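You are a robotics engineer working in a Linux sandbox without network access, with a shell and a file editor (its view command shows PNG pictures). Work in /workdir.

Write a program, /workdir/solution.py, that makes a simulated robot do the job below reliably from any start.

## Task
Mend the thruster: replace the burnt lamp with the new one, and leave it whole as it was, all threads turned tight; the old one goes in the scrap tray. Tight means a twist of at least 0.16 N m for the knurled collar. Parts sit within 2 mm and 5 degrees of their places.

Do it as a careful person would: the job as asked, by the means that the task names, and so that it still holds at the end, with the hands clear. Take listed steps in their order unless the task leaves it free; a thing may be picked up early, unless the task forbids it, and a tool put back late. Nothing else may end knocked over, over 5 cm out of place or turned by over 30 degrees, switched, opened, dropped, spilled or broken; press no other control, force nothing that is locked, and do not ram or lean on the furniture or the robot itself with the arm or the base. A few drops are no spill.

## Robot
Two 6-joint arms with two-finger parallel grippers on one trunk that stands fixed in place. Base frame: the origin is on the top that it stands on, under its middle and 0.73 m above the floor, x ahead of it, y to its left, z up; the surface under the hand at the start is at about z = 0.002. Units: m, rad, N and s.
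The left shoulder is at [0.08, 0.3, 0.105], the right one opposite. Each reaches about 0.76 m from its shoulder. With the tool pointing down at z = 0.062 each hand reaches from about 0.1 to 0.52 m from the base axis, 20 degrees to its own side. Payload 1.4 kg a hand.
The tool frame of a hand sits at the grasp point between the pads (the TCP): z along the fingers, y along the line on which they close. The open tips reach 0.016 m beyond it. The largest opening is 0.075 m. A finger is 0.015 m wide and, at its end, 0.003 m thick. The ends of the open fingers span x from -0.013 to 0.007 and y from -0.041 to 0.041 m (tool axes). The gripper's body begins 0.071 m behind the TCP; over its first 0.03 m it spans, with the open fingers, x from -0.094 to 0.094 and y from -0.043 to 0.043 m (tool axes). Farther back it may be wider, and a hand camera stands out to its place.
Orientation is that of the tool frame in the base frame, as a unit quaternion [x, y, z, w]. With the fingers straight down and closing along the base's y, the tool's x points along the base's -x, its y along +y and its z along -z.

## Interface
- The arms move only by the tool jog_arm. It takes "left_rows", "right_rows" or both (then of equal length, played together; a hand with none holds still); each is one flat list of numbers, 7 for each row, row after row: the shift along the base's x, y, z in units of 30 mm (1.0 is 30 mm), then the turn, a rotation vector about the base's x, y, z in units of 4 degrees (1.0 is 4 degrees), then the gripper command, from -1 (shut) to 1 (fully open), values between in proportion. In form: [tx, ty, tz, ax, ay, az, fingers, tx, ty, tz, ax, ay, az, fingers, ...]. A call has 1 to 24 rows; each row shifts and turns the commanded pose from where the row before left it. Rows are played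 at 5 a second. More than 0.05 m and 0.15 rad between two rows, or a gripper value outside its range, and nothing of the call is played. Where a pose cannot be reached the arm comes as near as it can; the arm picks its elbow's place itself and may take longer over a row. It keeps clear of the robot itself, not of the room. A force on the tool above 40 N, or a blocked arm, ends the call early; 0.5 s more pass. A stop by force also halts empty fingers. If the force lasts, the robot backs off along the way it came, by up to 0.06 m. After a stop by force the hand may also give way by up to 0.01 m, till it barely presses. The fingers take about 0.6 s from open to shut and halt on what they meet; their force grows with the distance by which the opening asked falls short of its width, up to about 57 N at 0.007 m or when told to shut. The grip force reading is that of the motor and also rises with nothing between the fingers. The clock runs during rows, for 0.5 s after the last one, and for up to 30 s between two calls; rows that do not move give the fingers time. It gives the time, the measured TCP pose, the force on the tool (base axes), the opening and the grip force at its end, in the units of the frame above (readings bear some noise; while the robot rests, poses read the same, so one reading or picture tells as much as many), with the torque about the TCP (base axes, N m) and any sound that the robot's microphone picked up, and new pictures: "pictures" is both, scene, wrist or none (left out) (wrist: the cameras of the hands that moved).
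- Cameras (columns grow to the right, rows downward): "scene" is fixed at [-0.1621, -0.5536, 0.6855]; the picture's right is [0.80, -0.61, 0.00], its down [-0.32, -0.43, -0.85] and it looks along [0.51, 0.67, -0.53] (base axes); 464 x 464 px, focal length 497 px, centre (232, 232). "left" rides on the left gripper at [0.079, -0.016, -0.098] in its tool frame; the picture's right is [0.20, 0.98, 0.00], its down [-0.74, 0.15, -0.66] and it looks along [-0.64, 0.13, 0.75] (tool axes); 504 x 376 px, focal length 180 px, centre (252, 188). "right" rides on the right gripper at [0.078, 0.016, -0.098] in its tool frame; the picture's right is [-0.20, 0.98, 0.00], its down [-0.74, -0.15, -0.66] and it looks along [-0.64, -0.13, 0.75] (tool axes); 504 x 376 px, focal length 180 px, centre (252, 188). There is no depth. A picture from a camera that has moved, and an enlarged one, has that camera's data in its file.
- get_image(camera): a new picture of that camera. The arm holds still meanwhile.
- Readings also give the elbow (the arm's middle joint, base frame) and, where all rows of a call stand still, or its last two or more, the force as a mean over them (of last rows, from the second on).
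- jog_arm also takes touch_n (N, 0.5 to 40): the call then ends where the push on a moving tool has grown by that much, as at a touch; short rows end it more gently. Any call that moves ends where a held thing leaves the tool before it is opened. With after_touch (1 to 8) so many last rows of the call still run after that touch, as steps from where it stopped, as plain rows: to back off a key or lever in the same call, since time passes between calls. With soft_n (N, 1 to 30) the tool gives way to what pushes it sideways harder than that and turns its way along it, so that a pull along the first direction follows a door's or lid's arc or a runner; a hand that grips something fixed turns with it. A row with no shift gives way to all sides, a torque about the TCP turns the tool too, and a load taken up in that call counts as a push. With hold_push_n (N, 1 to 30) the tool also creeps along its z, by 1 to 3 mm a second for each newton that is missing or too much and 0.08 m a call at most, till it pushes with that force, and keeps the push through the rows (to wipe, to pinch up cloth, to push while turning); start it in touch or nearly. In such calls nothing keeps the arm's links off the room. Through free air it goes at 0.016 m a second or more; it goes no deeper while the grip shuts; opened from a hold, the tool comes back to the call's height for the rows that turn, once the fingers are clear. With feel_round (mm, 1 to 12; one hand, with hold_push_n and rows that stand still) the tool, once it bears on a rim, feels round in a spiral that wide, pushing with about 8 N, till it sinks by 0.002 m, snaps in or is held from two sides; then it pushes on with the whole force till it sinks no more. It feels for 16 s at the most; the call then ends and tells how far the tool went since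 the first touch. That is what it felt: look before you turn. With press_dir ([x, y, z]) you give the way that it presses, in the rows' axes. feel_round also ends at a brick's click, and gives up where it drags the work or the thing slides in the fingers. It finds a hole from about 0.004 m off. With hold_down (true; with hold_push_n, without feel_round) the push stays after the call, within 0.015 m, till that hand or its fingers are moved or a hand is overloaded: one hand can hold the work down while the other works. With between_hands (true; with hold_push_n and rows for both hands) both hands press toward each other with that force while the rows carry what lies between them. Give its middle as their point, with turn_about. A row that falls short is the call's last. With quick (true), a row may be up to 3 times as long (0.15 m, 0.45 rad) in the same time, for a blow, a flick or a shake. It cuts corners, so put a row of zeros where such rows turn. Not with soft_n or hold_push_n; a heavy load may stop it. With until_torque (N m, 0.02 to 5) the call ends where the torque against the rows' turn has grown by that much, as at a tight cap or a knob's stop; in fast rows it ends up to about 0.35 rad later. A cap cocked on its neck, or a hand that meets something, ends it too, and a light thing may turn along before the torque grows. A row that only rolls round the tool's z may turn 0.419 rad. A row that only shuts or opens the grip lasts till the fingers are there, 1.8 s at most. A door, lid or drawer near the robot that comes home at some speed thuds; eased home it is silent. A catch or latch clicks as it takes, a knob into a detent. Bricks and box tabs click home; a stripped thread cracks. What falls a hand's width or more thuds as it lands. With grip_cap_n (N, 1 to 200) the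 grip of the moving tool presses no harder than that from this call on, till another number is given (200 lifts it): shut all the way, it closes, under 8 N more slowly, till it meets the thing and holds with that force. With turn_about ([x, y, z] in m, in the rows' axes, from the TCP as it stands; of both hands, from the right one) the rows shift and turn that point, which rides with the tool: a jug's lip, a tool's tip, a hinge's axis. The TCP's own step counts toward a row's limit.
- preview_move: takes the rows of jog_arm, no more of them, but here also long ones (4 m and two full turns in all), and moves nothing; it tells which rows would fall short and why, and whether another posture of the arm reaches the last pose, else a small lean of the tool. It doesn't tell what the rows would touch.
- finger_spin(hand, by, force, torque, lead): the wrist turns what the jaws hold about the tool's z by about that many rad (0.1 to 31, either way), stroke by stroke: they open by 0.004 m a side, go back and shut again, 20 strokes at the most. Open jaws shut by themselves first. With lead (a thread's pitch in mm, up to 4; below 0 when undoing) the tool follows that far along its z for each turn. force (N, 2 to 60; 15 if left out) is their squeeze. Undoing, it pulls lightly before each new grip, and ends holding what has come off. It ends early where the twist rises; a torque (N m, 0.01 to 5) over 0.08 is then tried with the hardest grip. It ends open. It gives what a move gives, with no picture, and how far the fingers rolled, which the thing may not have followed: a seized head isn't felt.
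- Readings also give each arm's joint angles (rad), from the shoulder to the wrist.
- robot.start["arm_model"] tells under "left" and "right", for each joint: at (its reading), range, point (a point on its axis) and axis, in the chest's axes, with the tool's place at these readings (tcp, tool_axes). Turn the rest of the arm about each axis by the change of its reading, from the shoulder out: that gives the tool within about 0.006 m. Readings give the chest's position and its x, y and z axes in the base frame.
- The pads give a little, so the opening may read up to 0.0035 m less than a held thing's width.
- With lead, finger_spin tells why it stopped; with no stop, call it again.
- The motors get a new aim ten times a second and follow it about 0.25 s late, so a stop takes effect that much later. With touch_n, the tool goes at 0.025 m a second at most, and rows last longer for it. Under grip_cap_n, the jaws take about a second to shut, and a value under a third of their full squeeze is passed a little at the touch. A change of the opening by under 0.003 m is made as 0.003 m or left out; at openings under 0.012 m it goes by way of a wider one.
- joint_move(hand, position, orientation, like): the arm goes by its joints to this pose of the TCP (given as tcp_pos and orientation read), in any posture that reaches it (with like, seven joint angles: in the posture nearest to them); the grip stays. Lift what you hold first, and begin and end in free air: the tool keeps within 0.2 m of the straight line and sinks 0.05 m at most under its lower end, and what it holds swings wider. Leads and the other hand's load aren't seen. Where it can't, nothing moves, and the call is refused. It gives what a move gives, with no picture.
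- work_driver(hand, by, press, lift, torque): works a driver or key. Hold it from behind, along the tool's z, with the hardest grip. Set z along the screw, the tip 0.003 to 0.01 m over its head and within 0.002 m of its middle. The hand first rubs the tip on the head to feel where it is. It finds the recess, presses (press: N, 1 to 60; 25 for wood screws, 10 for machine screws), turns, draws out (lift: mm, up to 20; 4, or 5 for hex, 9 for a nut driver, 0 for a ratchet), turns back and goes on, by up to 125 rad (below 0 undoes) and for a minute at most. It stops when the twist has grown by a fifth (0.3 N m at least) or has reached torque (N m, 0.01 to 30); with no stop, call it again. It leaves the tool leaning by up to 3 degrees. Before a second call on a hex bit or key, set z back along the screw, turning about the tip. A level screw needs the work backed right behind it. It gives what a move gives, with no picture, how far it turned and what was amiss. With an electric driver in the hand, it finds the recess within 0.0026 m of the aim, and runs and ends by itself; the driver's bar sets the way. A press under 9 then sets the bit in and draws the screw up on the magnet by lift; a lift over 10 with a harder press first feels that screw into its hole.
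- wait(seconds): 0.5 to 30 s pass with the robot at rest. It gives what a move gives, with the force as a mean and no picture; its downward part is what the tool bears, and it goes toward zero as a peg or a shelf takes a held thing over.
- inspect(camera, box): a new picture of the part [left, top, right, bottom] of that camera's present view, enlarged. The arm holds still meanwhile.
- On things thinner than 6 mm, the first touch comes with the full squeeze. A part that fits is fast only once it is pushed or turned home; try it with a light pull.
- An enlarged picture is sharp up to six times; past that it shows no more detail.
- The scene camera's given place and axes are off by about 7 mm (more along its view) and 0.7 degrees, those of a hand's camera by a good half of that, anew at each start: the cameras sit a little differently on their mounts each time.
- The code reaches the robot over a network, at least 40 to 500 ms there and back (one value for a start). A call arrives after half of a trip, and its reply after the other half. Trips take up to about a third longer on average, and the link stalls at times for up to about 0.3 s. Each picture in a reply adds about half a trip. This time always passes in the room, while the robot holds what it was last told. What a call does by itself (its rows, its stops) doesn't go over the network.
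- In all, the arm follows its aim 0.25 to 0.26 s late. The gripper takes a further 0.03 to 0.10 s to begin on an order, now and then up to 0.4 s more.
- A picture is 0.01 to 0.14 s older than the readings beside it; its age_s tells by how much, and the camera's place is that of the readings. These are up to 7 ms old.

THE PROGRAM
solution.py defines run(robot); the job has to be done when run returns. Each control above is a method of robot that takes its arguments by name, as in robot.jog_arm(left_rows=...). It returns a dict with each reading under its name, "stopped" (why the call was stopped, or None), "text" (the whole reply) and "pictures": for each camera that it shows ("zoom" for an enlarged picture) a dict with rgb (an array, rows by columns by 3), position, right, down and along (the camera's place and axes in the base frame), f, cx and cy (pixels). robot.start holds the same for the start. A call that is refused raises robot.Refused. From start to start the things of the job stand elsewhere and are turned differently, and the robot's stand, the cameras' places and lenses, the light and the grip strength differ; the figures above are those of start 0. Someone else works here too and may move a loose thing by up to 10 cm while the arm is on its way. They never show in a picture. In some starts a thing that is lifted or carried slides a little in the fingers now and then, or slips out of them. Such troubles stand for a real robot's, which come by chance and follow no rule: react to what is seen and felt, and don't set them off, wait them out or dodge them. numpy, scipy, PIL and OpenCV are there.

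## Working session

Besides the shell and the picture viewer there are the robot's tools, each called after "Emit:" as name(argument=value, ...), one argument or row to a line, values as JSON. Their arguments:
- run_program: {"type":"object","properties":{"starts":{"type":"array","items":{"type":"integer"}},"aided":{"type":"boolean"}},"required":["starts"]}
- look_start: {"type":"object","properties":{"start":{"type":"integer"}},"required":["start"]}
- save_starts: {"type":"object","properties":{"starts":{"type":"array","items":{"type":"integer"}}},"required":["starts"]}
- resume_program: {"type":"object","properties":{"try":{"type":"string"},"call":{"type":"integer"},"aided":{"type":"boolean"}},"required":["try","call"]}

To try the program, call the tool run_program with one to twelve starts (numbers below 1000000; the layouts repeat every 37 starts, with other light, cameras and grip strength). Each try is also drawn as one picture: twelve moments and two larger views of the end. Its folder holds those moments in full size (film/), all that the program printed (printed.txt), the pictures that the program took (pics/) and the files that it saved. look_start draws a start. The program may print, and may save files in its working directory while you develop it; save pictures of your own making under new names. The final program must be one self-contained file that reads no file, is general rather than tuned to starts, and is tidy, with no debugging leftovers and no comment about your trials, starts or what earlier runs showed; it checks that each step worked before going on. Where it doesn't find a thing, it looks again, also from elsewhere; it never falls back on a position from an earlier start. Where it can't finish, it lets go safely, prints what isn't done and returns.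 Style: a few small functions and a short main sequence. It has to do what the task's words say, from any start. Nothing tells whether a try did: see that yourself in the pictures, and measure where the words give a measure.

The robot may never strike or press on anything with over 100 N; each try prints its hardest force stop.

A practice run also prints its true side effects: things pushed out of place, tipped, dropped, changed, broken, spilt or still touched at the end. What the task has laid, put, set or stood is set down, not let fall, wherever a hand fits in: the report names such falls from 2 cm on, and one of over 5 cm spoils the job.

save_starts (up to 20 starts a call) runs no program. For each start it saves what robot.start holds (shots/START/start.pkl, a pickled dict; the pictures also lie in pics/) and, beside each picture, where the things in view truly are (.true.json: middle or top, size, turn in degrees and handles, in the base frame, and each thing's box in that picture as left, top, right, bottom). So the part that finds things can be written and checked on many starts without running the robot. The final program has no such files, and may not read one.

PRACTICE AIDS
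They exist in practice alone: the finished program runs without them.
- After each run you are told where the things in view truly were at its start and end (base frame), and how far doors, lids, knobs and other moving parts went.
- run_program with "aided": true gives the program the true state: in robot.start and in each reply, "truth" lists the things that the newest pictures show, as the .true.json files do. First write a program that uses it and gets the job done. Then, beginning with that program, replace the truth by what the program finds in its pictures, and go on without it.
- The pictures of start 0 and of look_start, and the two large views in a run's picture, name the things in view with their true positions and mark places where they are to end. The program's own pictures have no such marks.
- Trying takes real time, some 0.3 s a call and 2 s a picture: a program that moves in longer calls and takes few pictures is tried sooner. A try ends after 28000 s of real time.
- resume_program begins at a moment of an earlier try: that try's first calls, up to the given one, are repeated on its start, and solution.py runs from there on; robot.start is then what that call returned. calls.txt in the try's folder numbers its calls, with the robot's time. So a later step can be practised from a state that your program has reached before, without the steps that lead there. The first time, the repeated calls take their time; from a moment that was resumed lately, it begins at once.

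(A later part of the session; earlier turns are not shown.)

```bash
cd /workdir && sed -n 420,800p dev/prog.py
```

```text
        self.q = self.arm.joints(pose, np.array(reply["left_joint angles"])[self.arm.used])
        self.width, self.force, self.torque = reply["left_width"], reply["left_force"][2], reply["left_ft_torque"][2]

    @property
    def pose(self):
        return self.arm.pose(self.q + self.bias)

    @property
    def goal(self):
        return self.arm.pose(self.aim + self.bias)

    def stance(self, place, spin=0.0, lean=LEAN):
        """The pose with the pads' ends at this place, leaning outward and then spun about the vertical."""
        out = place[:2] - self.shoulder
        axes = turn(UP * (np.arctan2(out[1], out[0]) + spin)) @ turn([0, np.pi - lean, 0])
        return frame(place - axes @ PAD, axes)

    def overhead(self, pose):
        """The way-point over a pose: high enough to clear the thruster, and not too near the shoulder."""
        pad = apply(pose, PAD)
        outward = (pad[:2] - self.shoulder) * max(0, 0.17 / apart(pad, self.shoulder) - 1)
        return moved(pose, [*outward, max(0, TRAVEL_Z - pad[2])])

    def route(self, pose):
        """The stops on the way to a pose: over the thruster if it is far, unwinding the hand if it is a wide turn."""
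        shift, spin = np.linalg.norm(gap(self.pose, pose).reshape(2, 3) * [[1, 1, 0], [1, 1, 1]], axis=1)
        stops = [self.overhead(self.pose), self.overhead(pose)] if shift > 0.02 or spin > 0.5 else []
        if spin > 1.6:
            stops.insert(1, self.stance((apply(stops[0], PAD) + apply(stops[1], PAD)) / 2))
        return stops + [pose]

    def too_far(self, pose):
        return np.linalg.norm(apply(pose, WRIST) - [*self.shoulder, self.arm.points[1, 2]]) > STRETCH

    def can_reach(self, pose):
        if self.too_far(pose):
            return False
        q = self.arm.joints(pose, self.arm.home) - self.bias
        return (q > self.arm.range[:, 0] + 0.03).all() and (q < self.arm.range[:, 1] - 0.03).all()

    def reach(self, pose, near):
        """The joint readings for this pose; the tool leans farther outward where the arm's limits demand it."""
        q = near + self.bias
        for _ in range(300):
            if not self.too_far(pose):
                q = self.arm.joints(pose, q)
                if q[3] - self.bias[3] < self.arm.range[3, 1] - 0.015:
                    return q - self.bias
            out = np.r_[apply(pose, WRIST)[:2] - self.shoulder, 0]
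            pose = moved(pose, np.r_[0, 0, 0, 0.005 * np.cross(out, UP) / np.linalg.norm(out)])
        raise Trouble("a place is out of reach")

    def rows(self, poses, fine=True):
        """A row for each pose, or several for a long step if they are to be fine, and the aim at their end."""
        rows, aim = [], self.aim
        for pose in poses:
            last, aim = self.arm.pose(aim), self.reach(pose, aim)
            step = gap(last, self.arm.pose(aim))
            n = fine * int(max(np.linalg.norm(step[:3]) / 0.04, np.linalg.norm(step[3:]) / 0.14)) + 1
            rows += [*step[:3] / n / 0.03, *np.degrees(step[3:]) / n / 4, self.jaws] * n
        return [float(x) for x in rows], aim

    def meets_body(self, pose):
        """Asks the robot whether the arm would come within a centimetre of its own body on the way down to a pose."""
        pose = moved(pose, [*0.01 * (self.shoulder - pose[:2, 3]) / apart(self.shoulder, pose[:2, 3]), -0.003])
        rows, _ = self.rows(self.route(moved(pose, UP * 0.04)) + [pose], fine=False)
        return "robot's body" in self.robot.preview_move(left_rows=rows)["text"]

    def follow(self, poses, rest=0, **options):
        """Goes through the poses and rests for some rows. Returns whether the arm got through."""
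        rows, self.aim = self.rows(poses)
        rows += [0.0, 0.0, 0.0, 0.0, 0.0, 0.0, float(self.jaws)] * rest
        for first in range(0, len(rows), 7 * 24):
            reply = self.robot.jog_arm(left_rows=rows[first:first + 7 * 24], pictures="none", **options)
            self.read(reply)
            slipped = self.width < self.held_width - 0.005
            if slipped or reply["stopped"] or "out of reach" in reply["text"]:
                self.aim, self.blocked = self.q, "left the tool" not in reply["text"]
                if slipped:
                    self.grip(self.held_width + 0.013)
                    raise Missed("it slipped out of the fingers")
                return False
        return True

    def move(self, pose, pace=0.025):
        start, self.aim = self.pose, self.q
        step = gap(start, pose)
        n = int(max(np.linalg.norm(step[:3]) / pace, np.linalg.norm(step[3:]) / 0.11)) + 1
        through = self.follow([moved(start, step * (i + 1) / n) for i in range(n)], rest=1)
        self.idle += 0.2 * through * (self.force - self.idle)
        return through

    def travel(self, pose):
        for stop in self.route(pose):
            for tries in range(3):
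                if np.abs(gap(self.pose, stop)).max() < 0.002 or self.move(stop):
                    break
                if self.blocked or tries == 2:
                    raise Trouble("the arm was stopped on its way")

    def swing(self, centre, angle, rise=0.0, **options):
        """Turns the hand about the vertical through centre; it rises during the first rows."""
        start, n = moved(self.goal, -centre), int(abs(angle) / 0.12) + 1
        return self.follow([frame(centre + UP * rise * min(1, i / 3), turn(UP * angle * i / n)) @ start
                            for i in range(1, n + 1)], **options)

    def settle(self, pose, within=0.0007, watch=False):
        """Makes up for what the soft joints fall short, unless something is in the way.
        The joints' play doesn't show in their readings, so for a close fit the camera has to watch."""
        for _ in range(10):
            if watch:
                self.look()
            miss = gap(self.pose, pose)
            there = np.hypot(*miss[:2]) < within and abs(miss[2]) < 0.001 and np.linalg.norm(miss[3:]) < 0.015
            if there or self.force > self.idle + 8:
                return
            self.follow([moved(self.goal, 0.8 * miss)])

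    def steer(self, pose, step, patience=2):
        """Goes straight up or down to the pose, step by step, till something bears against it so many times.
        Returns the height that is left."""
        way = np.sign(gap(self.pose, pose)[2])
        load = way * (self.idle - self.force)
        for _ in range(60):
            miss = gap(self.pose, pose)
            if way * miss[2] < 0 or patience == 0:
                break
            ahead = 0 if load > 3 else way * min(step, max(0.002, way * miss[2] / 2))
            if not self.follow([moved(self.goal, np.r_[0.5 * miss[:2], ahead, 0.3 * miss[3:]])]):
                break
            load = way * (self.idle - self.force)
            patience -= load > 3 and way * (miss[2] - gap(self.pose, pose)[2]) < 0.0007
        return way * gap(self.pose, pose)[2]

    def grip(self, width, force=20):
        self.jaws, self.held_width = 2 * min(width, OPEN) / OPEN - 1, 0.0
        self.follow([], rest=4, grip_cap_n=force)

    def view(self, picture):
        self.q = self.arm.joints(camera_pose(picture) @ self.camera_to_tool, self.q)
        return View(picture, self.pose @ self.mount)

    def look(self):
        """A whole picture; where it shows enough of the mat, it corrects the hand's pose."""
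        view = self.view(self.robot.get_image(camera="left")["pictures"]["left"])
        off = fit_to_ruling(view, np.zeros(2) if self.origin is None else self.origin)
        view.sure = off is not None
        if not view.sure:
            view.pose = self.pose @ self.mount
            return view
        if self.origin is None:
            self.origin, off = off, 0
        view.pose[:2, 3] -= off
        self.bias = self.arm.joints(view.pose @ np.linalg.inv(self.mount), self.q + self.bias) - self.q
        return view

    def zoom(self, points):
        """An enlarged picture that takes in these points."""
        whole = View(self.lens, self.pose @ self.mount)
        uv = whole.pixel(points)
        half = whole.size / 2 * np.clip((np.ptp(uv, axis=0) / whole.size).max(), 1 / 6, 1)
        middle = np.clip((uv.min(0) + uv.max(0)) / 2, half, whole.size - half)
        box = [round(x) for x in np.r_[middle - half, middle + half]]
        return self.view(self.robot.inspect(camera="left", box=box)["pictures"]["zoom"])

    def find_eye(self):
        view = self.zoom(apply(self.pose, [PAD + [0, y, 0] for y in (-0.06, 0.06)]))
        view.pose = frame(CAMERA_AT, CAMERA_AXES)
        return eye_from_fingertips(view, self.width)


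# ---------------------------------------------------------------- the bench

class Bench:
    """Where the things are: at has the parts' poses, stack names those on the thruster, hold is the held one's pose
    in the tool's axes, and bare marks the cells of PLAN that were seen as bare mat."""

    def __init__(self, hand):
        self.hand, self.at, self.tray = hand, {}, None
        self.stack, self.held, self.hold = ["neck", "burnt lamp", "cage", "dome", "collar"], None, None
        self.bare = np.zeros(PLAN.shape[:2], bool)

    def place(self, name):
        return self.at[name][:3, 3]

    def seat(self, name):
        return self.place("neck") + UP * PARTS[name].seat

    def lying(self):
        return [name for name in self.at if self.place(name)[2] < NECK_Z / 2]

    def move_thruster(self, place):
        for name in self.stack:
            self.at[name] = frame([*place[:2], self.place(name)[2] if name in self.at else NECK_Z + PARTS[name].seat])

    def measure(self, name, reach=0.005, guess=None, loose=False, rivals=()):
        """Looks for a part near its last place or a guess, and notes where it is. Returns whether it was there.
        Where the guess fits poorly, the rivals are tried, and for a loose part the poses next to it."""
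        hand, part = self.hand, PARTS[name]
        if self.held:
            self.at[self.held] = hand.pose @ self.hold
        guess = self.at[name] if guess is None else guess
        rim = (part.radius + reach) * np.array([(np.cos(a), np.sin(a), 0) for a in np.arange(0, 6.2, 0.5)])
        view = hand.zoom(apply(guess, np.r_[rim - UP * 0.004, rim + UP * (part.height + 0.002)]))
        others = [(PARTS[other].profile, pose) for other, pose in self.at.items()
                  if other != name and apart(pose[:3, 3], guess[:3, 3]) < 0.08]
        pose, share = fit_part(view, part.profile, [guess], reach, others, loose)
        rivals = [*rivals, *jostled(guess, hand.pose[:3, 1])] if loose else rivals
        if rivals and share < 0.52:
            pose, share = max((pose, share), fit_part(view, part.profile, rivals, reach, others, True), key=SHARE)
        if share < (0.5 if tilt(pose) > tilt(guess) + 0.5 else 0.4):
            return False
        self.at[name] = pose
        if name == self.held:
            self.hold = np.linalg.inv(hand.pose) @ pose
        elif name == "new lamp" and (loose or rivals):
            self.at[name] = green_end_down(view, pose)
        return True

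    def corners(self):
        """The near right and the far left corner of the mat, with a margin. The leaflet and the wall stand there."""
        rows, columns = self.bare.sum(1), self.bare.sum(0)
        mat = PLAN[rows > rows.max() / 5][:, columns > columns.max() / 5, :2]
        return mat[0, 0] - 0.05, mat[-1, -1] + 0.05

    def vacant(self, name):
        """The cells of PLAN, short of the leaflet and the wall, that no other part takes."""
        others = [apart(PLAN, self.place(other)) > 0.024 for other in self.lying() if other != name]
        return np.all([(PLAN[..., :2] < self.corners()[1]).all(-1), *others], axis=0)

    def room(self, pose):
        """How far the hand, and its camera's line of sight, stay from all but the things between the fingers."""
        hull, (near, far) = apply(pose, HULL), self.corners()
        lying = [(self.place(name), 0.03, 0.05) for name in self.lying()] + [(self.tray, 0.06, 0.03)]
        neck = self.place("neck")
        columns = [(neck, 0.03, 0.165), (neck, 0.06, 0.04), (self.hand.shoulder, 0.045, 0.2)]
        columns += [column for column in lying if apart(column[0], apply(pose, PAD)) > 0.025]
        gaps = [apart(hull[hull[:, 2] < top], middle).min(initial=1) - radius for middle, radius, top in columns]
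        return min(*gaps, *far - hull[:, :2].max(0), hull[hull[:, 2] < 0.1, 1].min(initial=1) - near[1])

    def ease(self, pose):
        """The room for the whole arm, up to 25 mm, on its way down to a pose on the bench; -1 where it can't go."""
        hand = self.hand
        if apply(pose, HULL)[:, 2].min() < 0.009 or not all(map(hand.can_reach, (pose, moved(pose, UP * 0.035)))):
            return -1
        low, high = (hand.arm.motors(hand.reach(stop, hand.arm.home)) for stop in (pose, hand.overhead(pose)))
        elbow = self.corners()[1][1] - ELBOW - max(low[2, 1], high[2, 1])
        wrist = max(apart(low[4], self.place("neck")) - 0.1, 3 * (low[4, 2] - 0.175))
        return min(self.room(pose), elbow, wrist, 0.025)

    def best_spin(self, place):
        """The hand's spin for work at this place."""
        spins = np.radians(range(-105, 106, 15)) if place[2] < NECK_Z / 2 else [0]
        return max(spins, key=lambda spin: self.ease(self.hand.stance(place + UP * 0.005, spin)) - 0.003 * abs(spin))

    def lose(self, name):
        """Forgets where a part is, so that it will be searched for; the collar can't stray from its thread."""
        if name != "collar" or name not in self.stack:
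            self.at.pop(name, None)
            self.stack = [other for other in self.stack if other != name]

    def see_held(self):
        """Measures the held part. Returns whether it sits in the fingers about as it was meant to."""
        meant = np.linalg.inv(self.hand.stance(UP * PARTS[self.held].grip))
        return (self.measure(self.held, 0.005, loose=True) and abs(self.hold[2, 3] - meant[2, 3]) < 0.005
                and np.linalg.norm(self.hold[:3, 2] - meant[:3, 2]) < 0.14)

    def carrying(self, place, spin=0.0, lean=None):
        """The hand's pose that has the held part's foot at this place.
        Unless the hand's lean is given, it rights the part as far as it safely can."""
        axes = self.hand.stance(place, spin, LEAN if lean is None else lean)[:3, :3]
        if lean is None:
            axes = turn(np.clip(np.cross(axes @ self.hold[:3, 2], UP), -0.25, 0.25)) @ axes
        return frame(place - axes @ self.hold[:3, 3], axes)

    def lookouts(self):
        """Views of the bench from one place after another."""
        for radius, *angles in LOOKOUTS:
            bearing, spin, lean = np.radians([*angles, 12])
            out = radius * np.array([np.cos(bearing), np.sin(bearing)])
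            self.hand.travel(self.hand.stance(np.r_[self.hand.shoulder + out, 0.185], spin, lean))
            view = self.hand.look()
            if view.sure:
                self.bare |= view.sample(view.mat(), PLAN + UP * MAT_Z) > 0.5
                yield view

    def spot_thruster(self, view, name):
        """Tries the places at which the view shows the colour of the thruster's topmost part."""
        spots = coloured_spots(view, PARTS[name], NECK_Z + PARTS[name].seat, self.vacant(name))
        found = any(self.measure(name, 0.014, frame(spot)) for spot in spots)
        if found:
            self.move_thruster(self.at.pop(name)[:3, 3])
        return found

    def spot(self, view, name):
        """Tries the places at which the view shows a loose part's colours, on the bench and on the thruster."""
        part = PARTS[name]
        for spot in coloured_spots(view, part, MAT_Z, self.vacant(name)):
            if self.tray is not None and apart(spot, self.tray) < 0.04:
                spot[2] = TRAY_FLOOR_Z
            if self.measure(name, 0.014, frame(spot), rivals=toppled(part, spot) if "neck" in self.at else ()):
                return True
        aloft = coloured_spots(view, part, NECK_Z, apart(PLAN, self.place("neck")) < 0.02) if "neck" in self.at else ()
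        return any(self.measure(name, 0.014, frame(spot), True, toppled(part, spot)) for spot in aloft)

    def search(self, name):
        spot = self.spot_thruster if name == "head" or name in self.stack else self.spot
        if not any(spot(view, name) for view in self.lookouts()):
            raise Trouble(f"the {name} is nowhere to be seen")

    def search_tray(self):
        self.tray = next((tray for tray in map(tray_in, self.lookouts()) if tray is not None), None)
        if self.tray is None:
            raise Trouble("the scrap tray is nowhere to be seen")

    def free_spots(self):
        """Places on the bare mat with room for a part and the hand, the best and nearest to the thruster first."""
        bare = cv2.morphologyEx(self.bare.astype(np.uint8), cv2.MORPH_CLOSE, np.ones((4, 4)))
        for name in set(self.at) - {self.held}:
            bare[apart(PLAN, self.place(name)) < 0.035] = 0
        bare[apart(PLAN, self.tray) < 0.06] = 0
        clear = cv2.distanceTransform(bare, cv2.DIST_L2, 5)[::5, ::5] * 0.002
        spots = PLAN[::5, ::5] + UP * MAT_Z
        usable = (clear > 0.04) & (abs(apart(spots, self.hand.shoulder) - 0.33) < 0.11)
        if not usable.any():
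            raise Trouble("the mat has no room for a part")
        merits = [min(free, 0.055) + min(self.room(self.hand.stance(spot + UP * 0.005)), 0.04) / 2
                  - 0.05 * apart(spot, self.place("neck")) for spot, free in zip(spots[usable], clear[usable])]
        return spots[usable][np.argsort(merits)[::-1]]


# ---------------------------------------------------------------- the job

def survey(bench):
    """Finds the camera's place on the hand, the thruster, the new lamp, the tray and the bare mat."""
    hand, eyes, eye = bench.hand, [], None
    hand.move(hand.stance(np.r_[hand.pose[:2, 3], 0.195], lean=np.radians(20)))
    for count, view in enumerate(bench.lookouts(), 1):
        if "neck" not in bench.at:
            bench.spot_thruster(view, "head")
        if "new lamp" not in bench.at:
            bench.spot(view, "new lamp")
        if bench.tray is None:
            bench.tray = tray_in(view)
        if eye is None and (new := hand.find_eye()) is not None:
            eye = next(((new + old) / 2 for old in eyes if np.linalg.norm(new - old) < 0.0008), None)
            eyes.append(new)
        if count > 3 and eye is not None and bench.tray is not None and {"neck", "new lamp"} <= set(bench.at):
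            hand.mount = frame(eye, CAMERA_AXES)
            hand.look()
            return
    raise Trouble("not all of them are to be seen")


def close_in(bench, name, grasp):
    """Brings the open fingers round a part, looking at it on the way."""
    hand, part = bench.hand, PARTS[name]
    grasp, clear = moved(grasp, -bench.place(name)), part.height + 0.008 - part.grip
    over = lambda rise: moved(grasp, bench.place(name) + UP * rise)
    hand.travel(over(max(0.04, clear + 0.015)))
    hand.grip(2 * part.radius + 0.018)
    for rise, reach in ((clear, 0.014), (0.004, 0.006), (0, 0.005)):
        hand.look()
        if not bench.measure(name, reach, loose=name == "collar" or name not in bench.stack):
            hand.move(moved(hand.pose, UP * 0.02))
            bench.search("head" if name == "collar" and name in bench.stack else name)
            raise Missed("it has moved")
        hand.move(over(rise), 0.01) if rise else hand.settle(over(0))


def shut_on(bench, name, force=20):
    hand, radius = bench.hand, PARTS[name].radius
    hand.grip(0, force)
    if not 1.5 * radius < hand.width < 2 * radius + 0.004:
        hand.grip(hand.width + 0.013)
        bench.lose(name)
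        raise Missed("the fingers haven't shut on it")
    bench.held, bench.hold, hand.held_width = name, np.linalg.inv(hand.pose) @ bench.at[name], hand.width


def let_go(bench):
```

```bash
cd /workdir && sed -n 800,1200p dev/prog.py; cat dev/wrap.py
```

```text
def let_go(bench):
    name, bench.held = bench.held, None
    bench.at[name] = bench.hand.pose @ bench.hold
    bench.hand.grip(bench.hand.width + 0.013)


def stroke_span(bench):
    """How far the hand can swing each way while it holds the collar."""
    hand, place = bench.hand, bench.seat("collar") + UP * (THREAD + 0.01)
    spans = np.radians([60, 50, 40, 30])
    return next((a for a in spans if all(hand.can_reach(hand.stance(place, s)) for s in (-a, a))), spans[-1])


def regrip(bench, spin, force=20):
    """Lets go of the collar, swings back and grips it anew. Returns how far it stands above its seat."""
    hand = bench.hand
    let_go(bench)
    axes = hand.stance(bench.place("collar"), spin)[:3, :3] @ hand.pose[:3, :3].T
    hand.swing(bench.place("collar"), Rot.from_matrix(axes).as_rotvec()[2])
    hand.look()
    if not bench.measure("collar", 0.008, frame([*bench.place("neck")[:2], bench.place("collar")[2]]), loose=True):
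        raise Trouble("the collar can't be made out on the neck")
    bench.move_thruster(bench.place("collar"))
    hand.settle(hand.stance(bench.place("collar") + UP * PARTS["collar"].grip, spin), 0.001)
    shut_on(bench, "collar", force)
    return bench.place("collar")[2] - bench.seat("collar")[2]


def unscrew(bench):
    """Turns the collar, stroke by stroke, till a light pull lifts it."""
    hand, span, force = bench.hand, stroke_span(bench), 20
    close_in(bench, "collar", hand.stance(bench.place("collar") + UP * PARTS["collar"].grip, -span))
    shut_on(bench, "collar", force)
    height = bench.place("collar")[2] - bench.seat("collar")[2]
    for _ in range(30):
        near_end = height + 0.002 * span / np.pi > THREAD - 0.0001
        hand.swing(bench.place("collar"), 2 * span, 0.003, **{"until_torque": 0.25} if near_end else {})
        if near_end and hand.steer(moved(hand.pose, UP * 0.007), 0.002) < 0.002:
            hand.swing(bench.place("collar"), -span)
            return
        before, height = height, regrip(bench, -span, force)
        force = 20 if height > before + 0.0002 else 35
    raise Trouble("the collar doesn't come off")


def lift(bench):
    hand, name = bench.hand, bench.held
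    goal = bench.carrying(bench.place(name)) if name in bench.stack else hand.pose
    if hand.steer(moved(goal, UP * 0.035), 0.005) > 0.01:
        raise Trouble(f"the {name} is stuck")
    bench.stack = [other for other in bench.stack if other != name]
    bench.see_held()


def hover(bench, place):
    """Carries the held part over a place on the bench. Returns what the camera sees there."""
    bench.hand.travel(bench.hand.stance(place + UP * 0.095, bench.best_spin(place)))
    return bench.hand.look()


def set_down(bench, place, spin, lean=None):
    """Lowers the held part onto a level top, upright unless the hand's lean is given."""
    hand, name, part = bench.hand, bench.held, PARTS[bench.held]

    def over(rise):
        pose = bench.carrying(place, spin, lean)
        return moved(pose, resting(part, place, (pose @ bench.hold)[:3, :3])[:3, 3] - place + UP * rise)

    hand.travel(over(0.02))
    hand.look()
    bench.see_held()
    if hand.steer(over(-0.002), 0.005) > 0.009:
        raise Trouble(f"something is in the way of the {name}")
    let_go(bench)
    hand.move(moved(hand.pose, UP * 0.05), 0.012)
    hand.look()
    axis = bench.at[name][:3, 2]
    rest = min(np.radians([0, *part.rests]), key=lambda angle: abs(angle - tilt(bench.at[name])))
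    guess = resting(part, place, turn(UP * np.arctan2(axis[1], axis[0])) @ turn([0, rest, 0]))
    if not bench.measure(name, 0.012, guess, rest > 0, toppled(part, place)):
        bench.lose(name)


def bare_spot(bench, choose):
    """Carries the held part over the free spot that choose picks, having seen that it is still bare."""
    while True:
        place = choose(bench.free_spots())
        view, near = hover(bench, place), apart(PLAN, place) < 0.028
        if view.sample(view.mat(), PLAN + UP * MAT_Z)[near].mean() > 0.93:
            return place
        bench.bare[near] = False


def park(bench):
    """Stands the held part on the bare mat."""
    place = bare_spot(bench, lambda spots: spots[0])
    set_down(bench, place, bench.best_spin(place))


def grasp_across(bench, name):
    """The grasp across a part, however it lies, from which the hand can turn it farthest toward upright."""
    hand, axis = bench.hand, bench.at[name][:3, 2]
    middle = bench.place(name) + axis * min(PARTS[name].profile[:, 1].max() / 2, 0.012)
    middle[2] = max(middle[2], MAT_Z + 0.012)
    grasps = [hand.stance(middle, spin, lean) @ frame([0.012 * max(-lean, 0), 0, 0.005])
              for spin in np.radians(range(-120, 121, 10)) for lean in LEANS[1:-1]]
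    ups = [hand.stance(middle, 0, lean)[2, :3] for lean in LEANS[1:-1]]
    merit = lambda grasp: 200 * min(bench.ease(grasp), 0.008) + max(ups @ grasp[:3, :3].T @ axis) + 0.01 * tilt(grasp)
    for grasp in sorted((grasp for grasp in grasps if abs(axis @ grasp[:3, 1]) < 0.1), key=merit, reverse=True):
        if bench.ease(grasp) > -0.008 and not hand.meets_body(grasp):
            return grasp
    raise Trouble(f"the hand can't get at the {name}")


def relocate(bench, name):
    """Takes a part that lies awkwardly to a free spot, and lays it down as near upright as the hand's lean allows."""
    hand, part = bench.hand, PARTS[name]
    close_in(bench, name, grasp_across(bench, name))
    shut_on(bench, name)
    lift(bench)

    def laying(place, spin, lean):
        axes = (hand.stance(place, spin, lean) @ bench.hold)[:3, :3]
        return bench.carrying(resting(part, place, axes)[:3, 3], spin, lean)

    def shortfall(lean):
        pose = laying(PLAN[0, 0] + UP * MAT_Z, 0, lean)
        rests, too_low = np.radians([0, *part.rests]), apply(pose, HULL)[:, 2].min() < 0.01
        return min(rests + 2 * abs(rests - tilt(pose @ bench.hold))) + 9 * too_low

    def merit(berth):
        place, spin = berth
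        next_grasp = hand.stance(place + UP * 0.01, spin, -np.clip(lean, -0.69, 0.69))
        return 10 * min(bench.ease(laying(place, spin, lean)), 0.01) + min(bench.ease(next_grasp), 0.01)

    def best_berth(spots):
        return max(((place, spin) for place in spots for spin in np.radians(range(-100, 101, 20))), key=merit)

    lean = min(LEANS, key=shortfall)
    place, spin = best_berth([bare_spot(bench, lambda spots: best_berth(spots[::len(spots) // 40 + 1])[0])])
    if bench.ease(laying(place, spin, lean)) < -0.008:
        raise Trouble(f"there is no room to right the {name}")
    set_down(bench, place, spin, lean)


def pick_up(bench, name):
    if name not in bench.at:
        bench.search(name)
    place = bench.place(name)
    grasp = bench.hand.stance(place + UP * PARTS[name].grip, bench.best_spin(place))
    if name not in bench.stack and (tilt(bench.at[name]) > 0.5 or bench.hand.meets_body(grasp)):
        relocate(bench, name)
        raise Missed("it lay awkwardly")
    if name == "collar" and name in bench.stack:
        unscrew(bench)
    else:
        close_in(bench, name, grasp)
        shut_on(bench, name)
    lift(bench)


def hover_over_tray(bench):
    for _ in range(4):
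        tray = tray_in(hover(bench, bench.tray))
        if tray is None:
            bench.search_tray()
            continue
        shift, bench.tray = apart(tray, bench.tray), tray
        if shift < 0.015:
            return
    raise Trouble("the scrap tray can't be reached")


def scrap(bench):
    """Stands the held part in the tray and checks that it is there."""
    name = bench.held
    hover_over_tray(bench)
    set_down(bench, bench.tray, bench.best_spin(bench.tray))
    if name not in bench.at:
        bench.search(name)
    if apart(bench.place(name), bench.tray) > 0.04:
        raise Missed("it is not in the tray")


def see_thruster(bench):
    """Measures the neck, or the dome where that hides it."""
    name = "dome" if "dome" in bench.stack else "neck"
    if not bench.measure(name, 0.012):
        bench.search(name)
        return False
    if name == "neck" or apart(bench.place(name), bench.place("neck")) > 0.002:
        bench.move_thruster(bench.place(name))
    return True


def lower_onto_neck(bench, rest):
    """Lowers the held part along the neck's axis till its foot rests so far over the neck's top.
    Where it catches, the next try aims a little to one side."""
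    hand, name = bench.hand, bench.held
    clear, near = APPROACH[name]
    for tries in range(12):
        aside = 0.0001 * tries * np.array([np.cos(2.4 * tries), np.sin(2.4 * tries), 0])
        over = lambda height: bench.carrying(bench.place("neck") + aside + UP * height)
        hand.travel(over(clear))
        hand.look()
        if not bench.see_held():
            park(bench)
            raise Missed("it sat askew in the fingers")
        if see_thruster(bench):
            hand.settle(over(clear), 0.0012)
            hand.steer(over(near + 0.002), 0.003)
            hand.settle(over(near), 0.0005, watch=True)
            if hand.steer(over(rest - 0.002), 0.003, patience=5) < 0.004:
                return
            hand.steer(over(clear), 0.006)
    raise Trouble(f"the {name} doesn't go down to its place")


def mount(bench):
    """Seats the held part on the thruster and checks that it is centred."""
    hand, name = bench.hand, bench.held
    lower_onto_neck(bench, PARTS[name].seat)
    let_go(bench)
    hand.move(moved(hand.pose, UP * 0.045), 0.01)
    hand.look()
    if not bench.measure(name, guess=frame(bench.seat(name))) or apart(bench.place(name), bench.place("neck")) > 0.002:
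        bench.lose(name)
        raise Missed("it is not on its seat")
    bench.stack.append(name)


def nip_up(bench, span, idle):
    """Turns the collar in small steps. Returns whether it has come to its stop with a firm twist."""
    twists = []
    for _ in range(int(2 * span / 0.07)):
        bench.hand.swing(bench.place("collar"), -0.07)
        twists.append(bench.hand.torque - idle)
        if np.sum(np.array(twists) > 0.33) > 1 or np.sum(np.array(twists) > 0.2) > 6:
            return True
    return False


def screw_on(bench):
    """Sets the held collar on the thread and turns it tight."""
    hand, span, height = bench.hand, stroke_span(bench), THREAD
    lower_onto_neck(bench, PARTS["collar"].seat + THREAD)
    bench.stack.append("collar")
    bench.at["collar"] = hand.pose @ bench.hold
    hand.swing(bench.place("collar"), -span, until_torque=0.25)
    idle = [hand.torque]
    for _ in range(30):
        height = regrip(bench, span, 20 if height > 0.002 else 35)
        if height > 0.0011:
            hand.swing(bench.place("collar"), -2 * span, -0.002, until_torque=0.25)
            idle.append(hand.torque)
        elif nip_up(bench, span, np.median(idle)):
            let_go(bench)
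            hand.move(moved(hand.pose, UP * 0.06), 0.01)
            return
    raise Trouble("the collar doesn't turn tight")


def carry(bench, name, deliver):
    """Picks a part up and delivers it; begins again where it has moved, slipped or come to sit askew."""
    for _ in range(12):
        try:
            pick_up(bench, name)
            return deliver(bench)
        except Missed as miss:
            print(f"Once more for the {name}: {miss}.")
            if bench.held:
                bench.held = None
                bench.lose(name)
    raise Trouble(f"the {name} keeps getting away")


def withdraw(bench):
    """Sets down what the hand still carries and takes it clear of the work."""
    hand = bench.hand
    if bench.held and bench.held not in bench.stack:
        park(bench)
    hand.grip(hand.width + 0.013)
    hand.move(moved(hand.pose, UP * 0.03), 0.012)
    hand.move(hand.overhead(hand.pose), 0.012)


def attempt(bench, what, step, *arguments):
    try:
        step(bench, *arguments)
    except (Trouble, Missed, bench.hand.robot.Refused) as trouble:
        print(f"Can't {what}: {trouble}.")
        return False
    return True


STEPS = [
    ("find the thruster, the new lamp and the scrap tray", survey),
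    ("take the collar off", carry, "collar", park),
    ("take the dome off", carry, "dome", park),
    ("take the cage off", carry, "cage", park),
    ("put the burnt lamp in the scrap tray", carry, "burnt lamp", scrap),
    ("put the new lamp in", carry, "new lamp", mount),
    ("put the cage back", carry, "cage", mount),
    ("put the dome back", carry, "dome", mount),
    ("screw the collar tight", carry, "collar", screw_on),
]


def run(robot):
    bench = Bench(Hand(robot))
    for number, step in enumerate(STEPS):
        if not attempt(bench, *step):
            print("Not done:", "; ".join(left[0] for left in STEPS[number:]))
            break
    attempt(bench, "take the hand clear", withdraw)
"""dev-only: runs prog with logging"""
import sys, pickle, time, copy, functools, numpy as np
sys.path.insert(0,'/workdir/dev')
import prog as P
np.set_printoptions(precision=1,suppress=True,linewidth=250)
F=None; LOG=[]; LOOKS=[]; S=type('S',(),dict(drops=0,dropped=None,n=0,truth=None,bench=None,last=None,states={},trace=None))
def out(*a): print(f'[{S.n}]',*a,file=F,flush=True)
def mm(p): return np.round(np.asarray(p)*1e3,1)
def truth(*names):
    return ' '.join(f"{t['name']}{t['centre']}y{t['yaw']:.0f}t{t['tilt']}" for t in S.truth or [] if 'centre' in t and any(n in t['name'] for n in names))
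def tname(n): return {'new lamp':'lamp','neck':'body'}.get(n,n)
class Spy:
    def __init__(s,robot): s.robot=robot; s.start=robot.start; s.Refused=robot.Refused; S.truth=robot.start.get('truth')
    def __getattr__(s,name):
        def call(**kw):
            b=S.bench
            if name=='jog_arm' and S.drops and b and b.held and b.hand.held_width and b.held in S.which and 'until_torque' not in kw and not(b.held=='collar' and 'collar' in b.stack):
                n=len(kw['left_rows'])//7; hit=np.nonzero(S.rng.random(n)<S.p)[0]
                if len(hit):
                    S.drops-=1; j=2*(b.hand.width+.008)/.075-1
                    kw['left_rows']=kw['left_rows'][:7*hit[0]+7]+[0,0,0,0,0,0,j]*2+[0,0,0,0,0,0,-1]*5
                    kw['left_rows']=kw['left_rows'][-7*24:]
                    r=s.robot.jog_arm(**kw); S.n+=1; out('  !! DROP',b.held,'from',mm(r['left_tcp_pos']),'neck',mm(b.place('neck')),r['left_width']); S.dropped=b.held; return r
            r=getattr(s.robot,name)(**kw); S.n+=1; S.last=r
            if name=='preview_move':
                if 'fall short' in r['text']: out('  !! preview',r['text'][:150])
                return r
            if r.get('truth'): S.truth=r['truth']
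            S.elbow=max(getattr(S,'elbow',0),r.get('left_elbow',[0,0])[1])
            ex=[l for l in r['text'].split('\n') if l and not l.startswith(('t:','left_','right_','chest','left joints allow','right joints allow','head pan','truth')) and 'times; it has' not in l and not l.startswith(('hardest press','stops so far')) and l!='taken']
            if ex or r['stopped']: out(f'  !! {name}:',r['stopped'] or '',*ex, 'w',r['left_width'])
            if S.trace is not None and name=='jog_arm': S.trace.append(r)
            return r
        return call
def hook(owner,name):
    def deco(f):
        orig=getattr(owner,name); setattr(owner,name,lambda *a,**k:f(orig,*a,**k))
    return deco
@hook(P,'fit_part')
def _(o,view,profile,guesses,reach,others,loose):
    T,sc=o(view,profile,guesses,reach,others,loose); b=S.bench; guess=guesses[0]
    LOG.append(dict(n=S.n,name=S.name,view=view,guess=guess,guesses=guesses,reach=reach,others=others,loose=loose,T=T,sc=sc,held=b.held,tool=b.hand.pose,width=b.hand.width,truth=S.truth))
    extra=''
    if b.held==S.name: H=np.linalg.inv(b.hand.pose)@T; extra=f'hold{mm(H[:3,3])}{np.degrees(np.arcsin(H[:2,2]))}'
    out(f'   fit {S.name} {mm(T[:3,3])}',f'd{mm(T[:3,3]-guess[:3,3])}' if len(guesses)==1 else f'x{len(guesses)}',f'tilt{np.degrees(P.tilt(T)):.0f}@{np.degrees(np.arctan2(T[1,2],T[0,2])):.0f}' if loose else '',f'sc{sc:.2f}',extra); return T,sc
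@hook(P,'green_end_down')
def _(o,view,pose):
    r=o(view,pose)
    if r is not pose: out('   !! flipped')
    return r
@hook(P,'set_down')
def _(o,b,place,spin,lean=None):
    out('   set_down',mm(place),round(np.degrees(spin)),lean and round(np.degrees(lean))); return o(b,place,spin,lean)
@hook(P,'grasp_across')
def _(o,b,name):
    g=o(b,name); out('   grasp across',mm(g[:3,3]),'z',g[:3,2].round(2),'ease',mm(b.ease(g)),truth(tname(name))); return g
@hook(P.Bench,'measure')
def _(o,b,name,*a,**k): S.name=name; return o(b,name,*a,**k)
@hook(P.Hand,'look')
def _(o,h):
    before=h.pose; v=o(h); d=P.gap(before,h.pose); LOOKS.append(dict(n=S.n,view=v,truth=S.truth,q=h.q,bias=h.bias,origin=h.origin))
    if not v.sure or np.abs(d[:3]).max()>0.004: out('   look',v.sure,mm(d[:3]),np.degrees(d[3:]),'bias',np.degrees(h.bias))
    return v
@hook(P.Hand,'find_eye')
def _(o,h): e=o(h); out('   eye',None if e is None else mm(e-P.CAMERA_AT)); return e
@hook(P,'tray_in')
def _(o,v): e=o(v); out('   tray',None if e is None else mm(e)); return e
@hook(P.Bench,'best_spin')
def _(o,b,p):
    s=o(b,p)
    if p[2]<0.05: out('   spin',round(np.degrees(s)),'at',mm(p),'ease',mm(b.ease(b.hand.stance(p+P.UP*.005,s))))
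    return s
@hook(P.Hand,'steer')
def _(o,h,pose,*a,**k):
    S.trace=[]; left=o(h,pose,*a,**k); tr,S.trace=S.trace,None; t=[]
    for r in tr[-12:]:
        e=mm(h.arm.pose(h.arm.joints(P.frame(r['left_tcp_pos'],P.Rot.from_quat(r['left_orientation']).as_matrix()),h.q)+h.bias)[:3,3]-pose[:3,3]); t.append(f"({e[0]},{e[1]},{e[2]}|{r['left_force'][2]:.0f})")
    out('   steer',len(tr),'left',mm(left),*t); return left
@hook(P.Hand,'settle')
def _(o,h,pose,*a,**k):
    S.trace=[]; first=mm(h.pose[:3,3]-pose[:3,3]); o(h,pose,*a,**k); tr,S.trace=S.trace,None; t=[]
    if len(tr)<5: return
    for r in tr:
        e=mm(h.arm.pose(h.arm.joints(P.frame(r['left_tcp_pos'],P.Rot.from_quat(r['left_orientation']).as_matrix()),h.q)+h.bias)[:3,3]-pose[:3,3]); t.append(f"({e[0]},{e[1]},{e[2]}|{r['left_force'][2]:.0f})")
    out('   settle',len(tr),first,*t,np.degrees(P.gap(h.pose,pose)[3:]))
@hook(P,'nip_up')
def _(o,b,span,idle):
    S.trace=[]; ok=o(b,span,idle); tr,S.trace=S.trace,None
    out('   nip',ok,'idle',round(idle,2),*[r['left_ft_torque'][2] for r in tr],truth('collar','body')); return ok
for fn in('shut_on','let_go'):
    @hook(P,fn)
    def _(o,b,*a,fn=fn,**k):
        name=b.held or a[0]; T=b.hand.torque; o(b,*a,**k); out(f'  {fn} {name} w{b.hand.width} T{T}',truth(tname(name),*(['body'] if name=='collar' else [])))
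def state(b):
    return dict(n=S.n,bench={k:copy.deepcopy(v) for k,v in b.__dict__.items() if k!='hand'},hand={k:copy.deepcopy(v) for k,v in b.hand.__dict__.items() if k!='robot'})
def topple(b,name,times=1,twist=0):
    """dev only: lays a part on its side (or upside down) and forgets it"""
    h=b.hand; part=P.PARTS[name]; out('TOPPLE',name,times)
    for k in range(times):
        T=b.at[name]; axis=T[:3,2]; mid=b.place(name)+axis*min(part.profile[:,1].max()/2,.012); mid[2]=max(mid[2],.014)
        gs=[h.stance(mid,s,l)@P.frame([.012*max(-l,0),0,.005]) for s in np.radians(range(-120,121,10)) for l in np.radians([-40,40])]
        ups=np.array([h.stance(mid,0,l)[2,:3] for l in np.radians([-40,40])])
        g=max((g for g in gs if abs(axis@g[:3,1])<.1),key=lambda g:200*min(b.ease(g),.008)-min(ups@g[:3,:3].T@axis))
        out('   dev grasp ease',mm(b.ease(g)))
        P.close_in(b,name,g); P.shut_on(b,name); P.lift(b)
        lean=max(np.radians([-40,40]),key=lambda l:P.tilt(h.stance(mid,0,l)@b.hold))
        if name in('dome','collar') and k==0: lean*=1.2 if name=='collar' else 1.05
        sp=b.free_spots(); sp=sp[::len(sp)//40+1]
        last=k==times-1
        lay=lambda p,s:b.carrying(P.resting(part,p,(h.stance(p,s,lean)@b.hold)[:3,:3])[:3,3],s,lean)
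        spins=np.radians([twist] if last and twist is not None and lean>0 else [-90,90])
        p,s=max(((p,s) for p in sp for s in spins),key=lambda x:10*min(b.ease(lay(*x)),.01)+(0 if last else min(b.ease(h.stance(x[0]+P.UP*.008,x[1],-np.clip(lean,-.69,.69))),.01)))
        P.hover(b,p); P.set_down(b,p,s,lean)
        if name not in b.at: b.search(name)
    out('TOPPLED',truth(tname(name))); b.lose(name)
@hook(P.Bench,'search')
def _(o,b,name):
    try: o(b,name)
    finally: out('  !! searched',name,mm(b.place(name)) if name in b.at else None,round(np.degrees(P.tilt(b.at[name]))) if name in b.at else '',truth(tname(name)))
def run(robot,resume=None,stop=None,then=None,before={},drops=0,p=1/150,which=tuple(P.PARTS)):
    """resume=(run folder, step number)"""
    global F
    S.drops,S.p,S.which,S.rng=drops,p,which,np.random.default_rng()
    F=open('trace.txt','w'); spy=Spy(robot); t0=time.time(); steps=list(P.STEPS); first=0; LOG.clear(); LOOKS.clear(); S.n=0; S.states={}; S.elbow=0
    def staged(i,st):
        def go(b,*a):
            S.bench=b; S.states[i]=state(b); out(f'STEP {i}',st[0],f'real {time.time()-t0:.0f}s',truth('body'))
            if i in before: before[i](b); S.states[i+10]=state(b); out(f'STEP {i+10}')
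            return st[1](b,*a)
        return (st[0],go,*st[2:])
    Bench,Hand=P.Bench,P.Hand
    if resume:
        first=resume[1]%10; d=pickle.load(open(f'/workdir/runs/{resume[0]}/states.pkl','rb'))[resume[1]]; S.n=d['n']
        h=Hand.__new__(Hand); h.held_width=0; h.__dict__.update(d['hand']); h.robot=spy; h.arm.used=np.array([1,1,0,1,1,1,1],bool); h.read(robot.start)
        b=Bench(h); b.__dict__.update(d['bench']); P.Hand=lambda r:h; P.Bench=lambda h:b; S.bench=b
    P.STEPS=[staged(i,s) for i,s in enumerate(steps)][first:stop]
    try:
        if then: then(S.bench)
        else: P.run(spy)
        out('END',f'real {time.time()-t0:.0f}s','elbow',S.elbow,'corner',mm(S.bench.corners()),truth('body','lamp','cage','dome','collar','tray'))
    finally:
        P.STEPS=steps; P.Bench,P.Hand=Bench,Hand
        pickle.dump(S.states,open('states.pkl','wb')); pickle.dump(LOG,open('fits.pkl','wb')); pickle.dump(LOOKS,open('looks.pkl','wb'))
```

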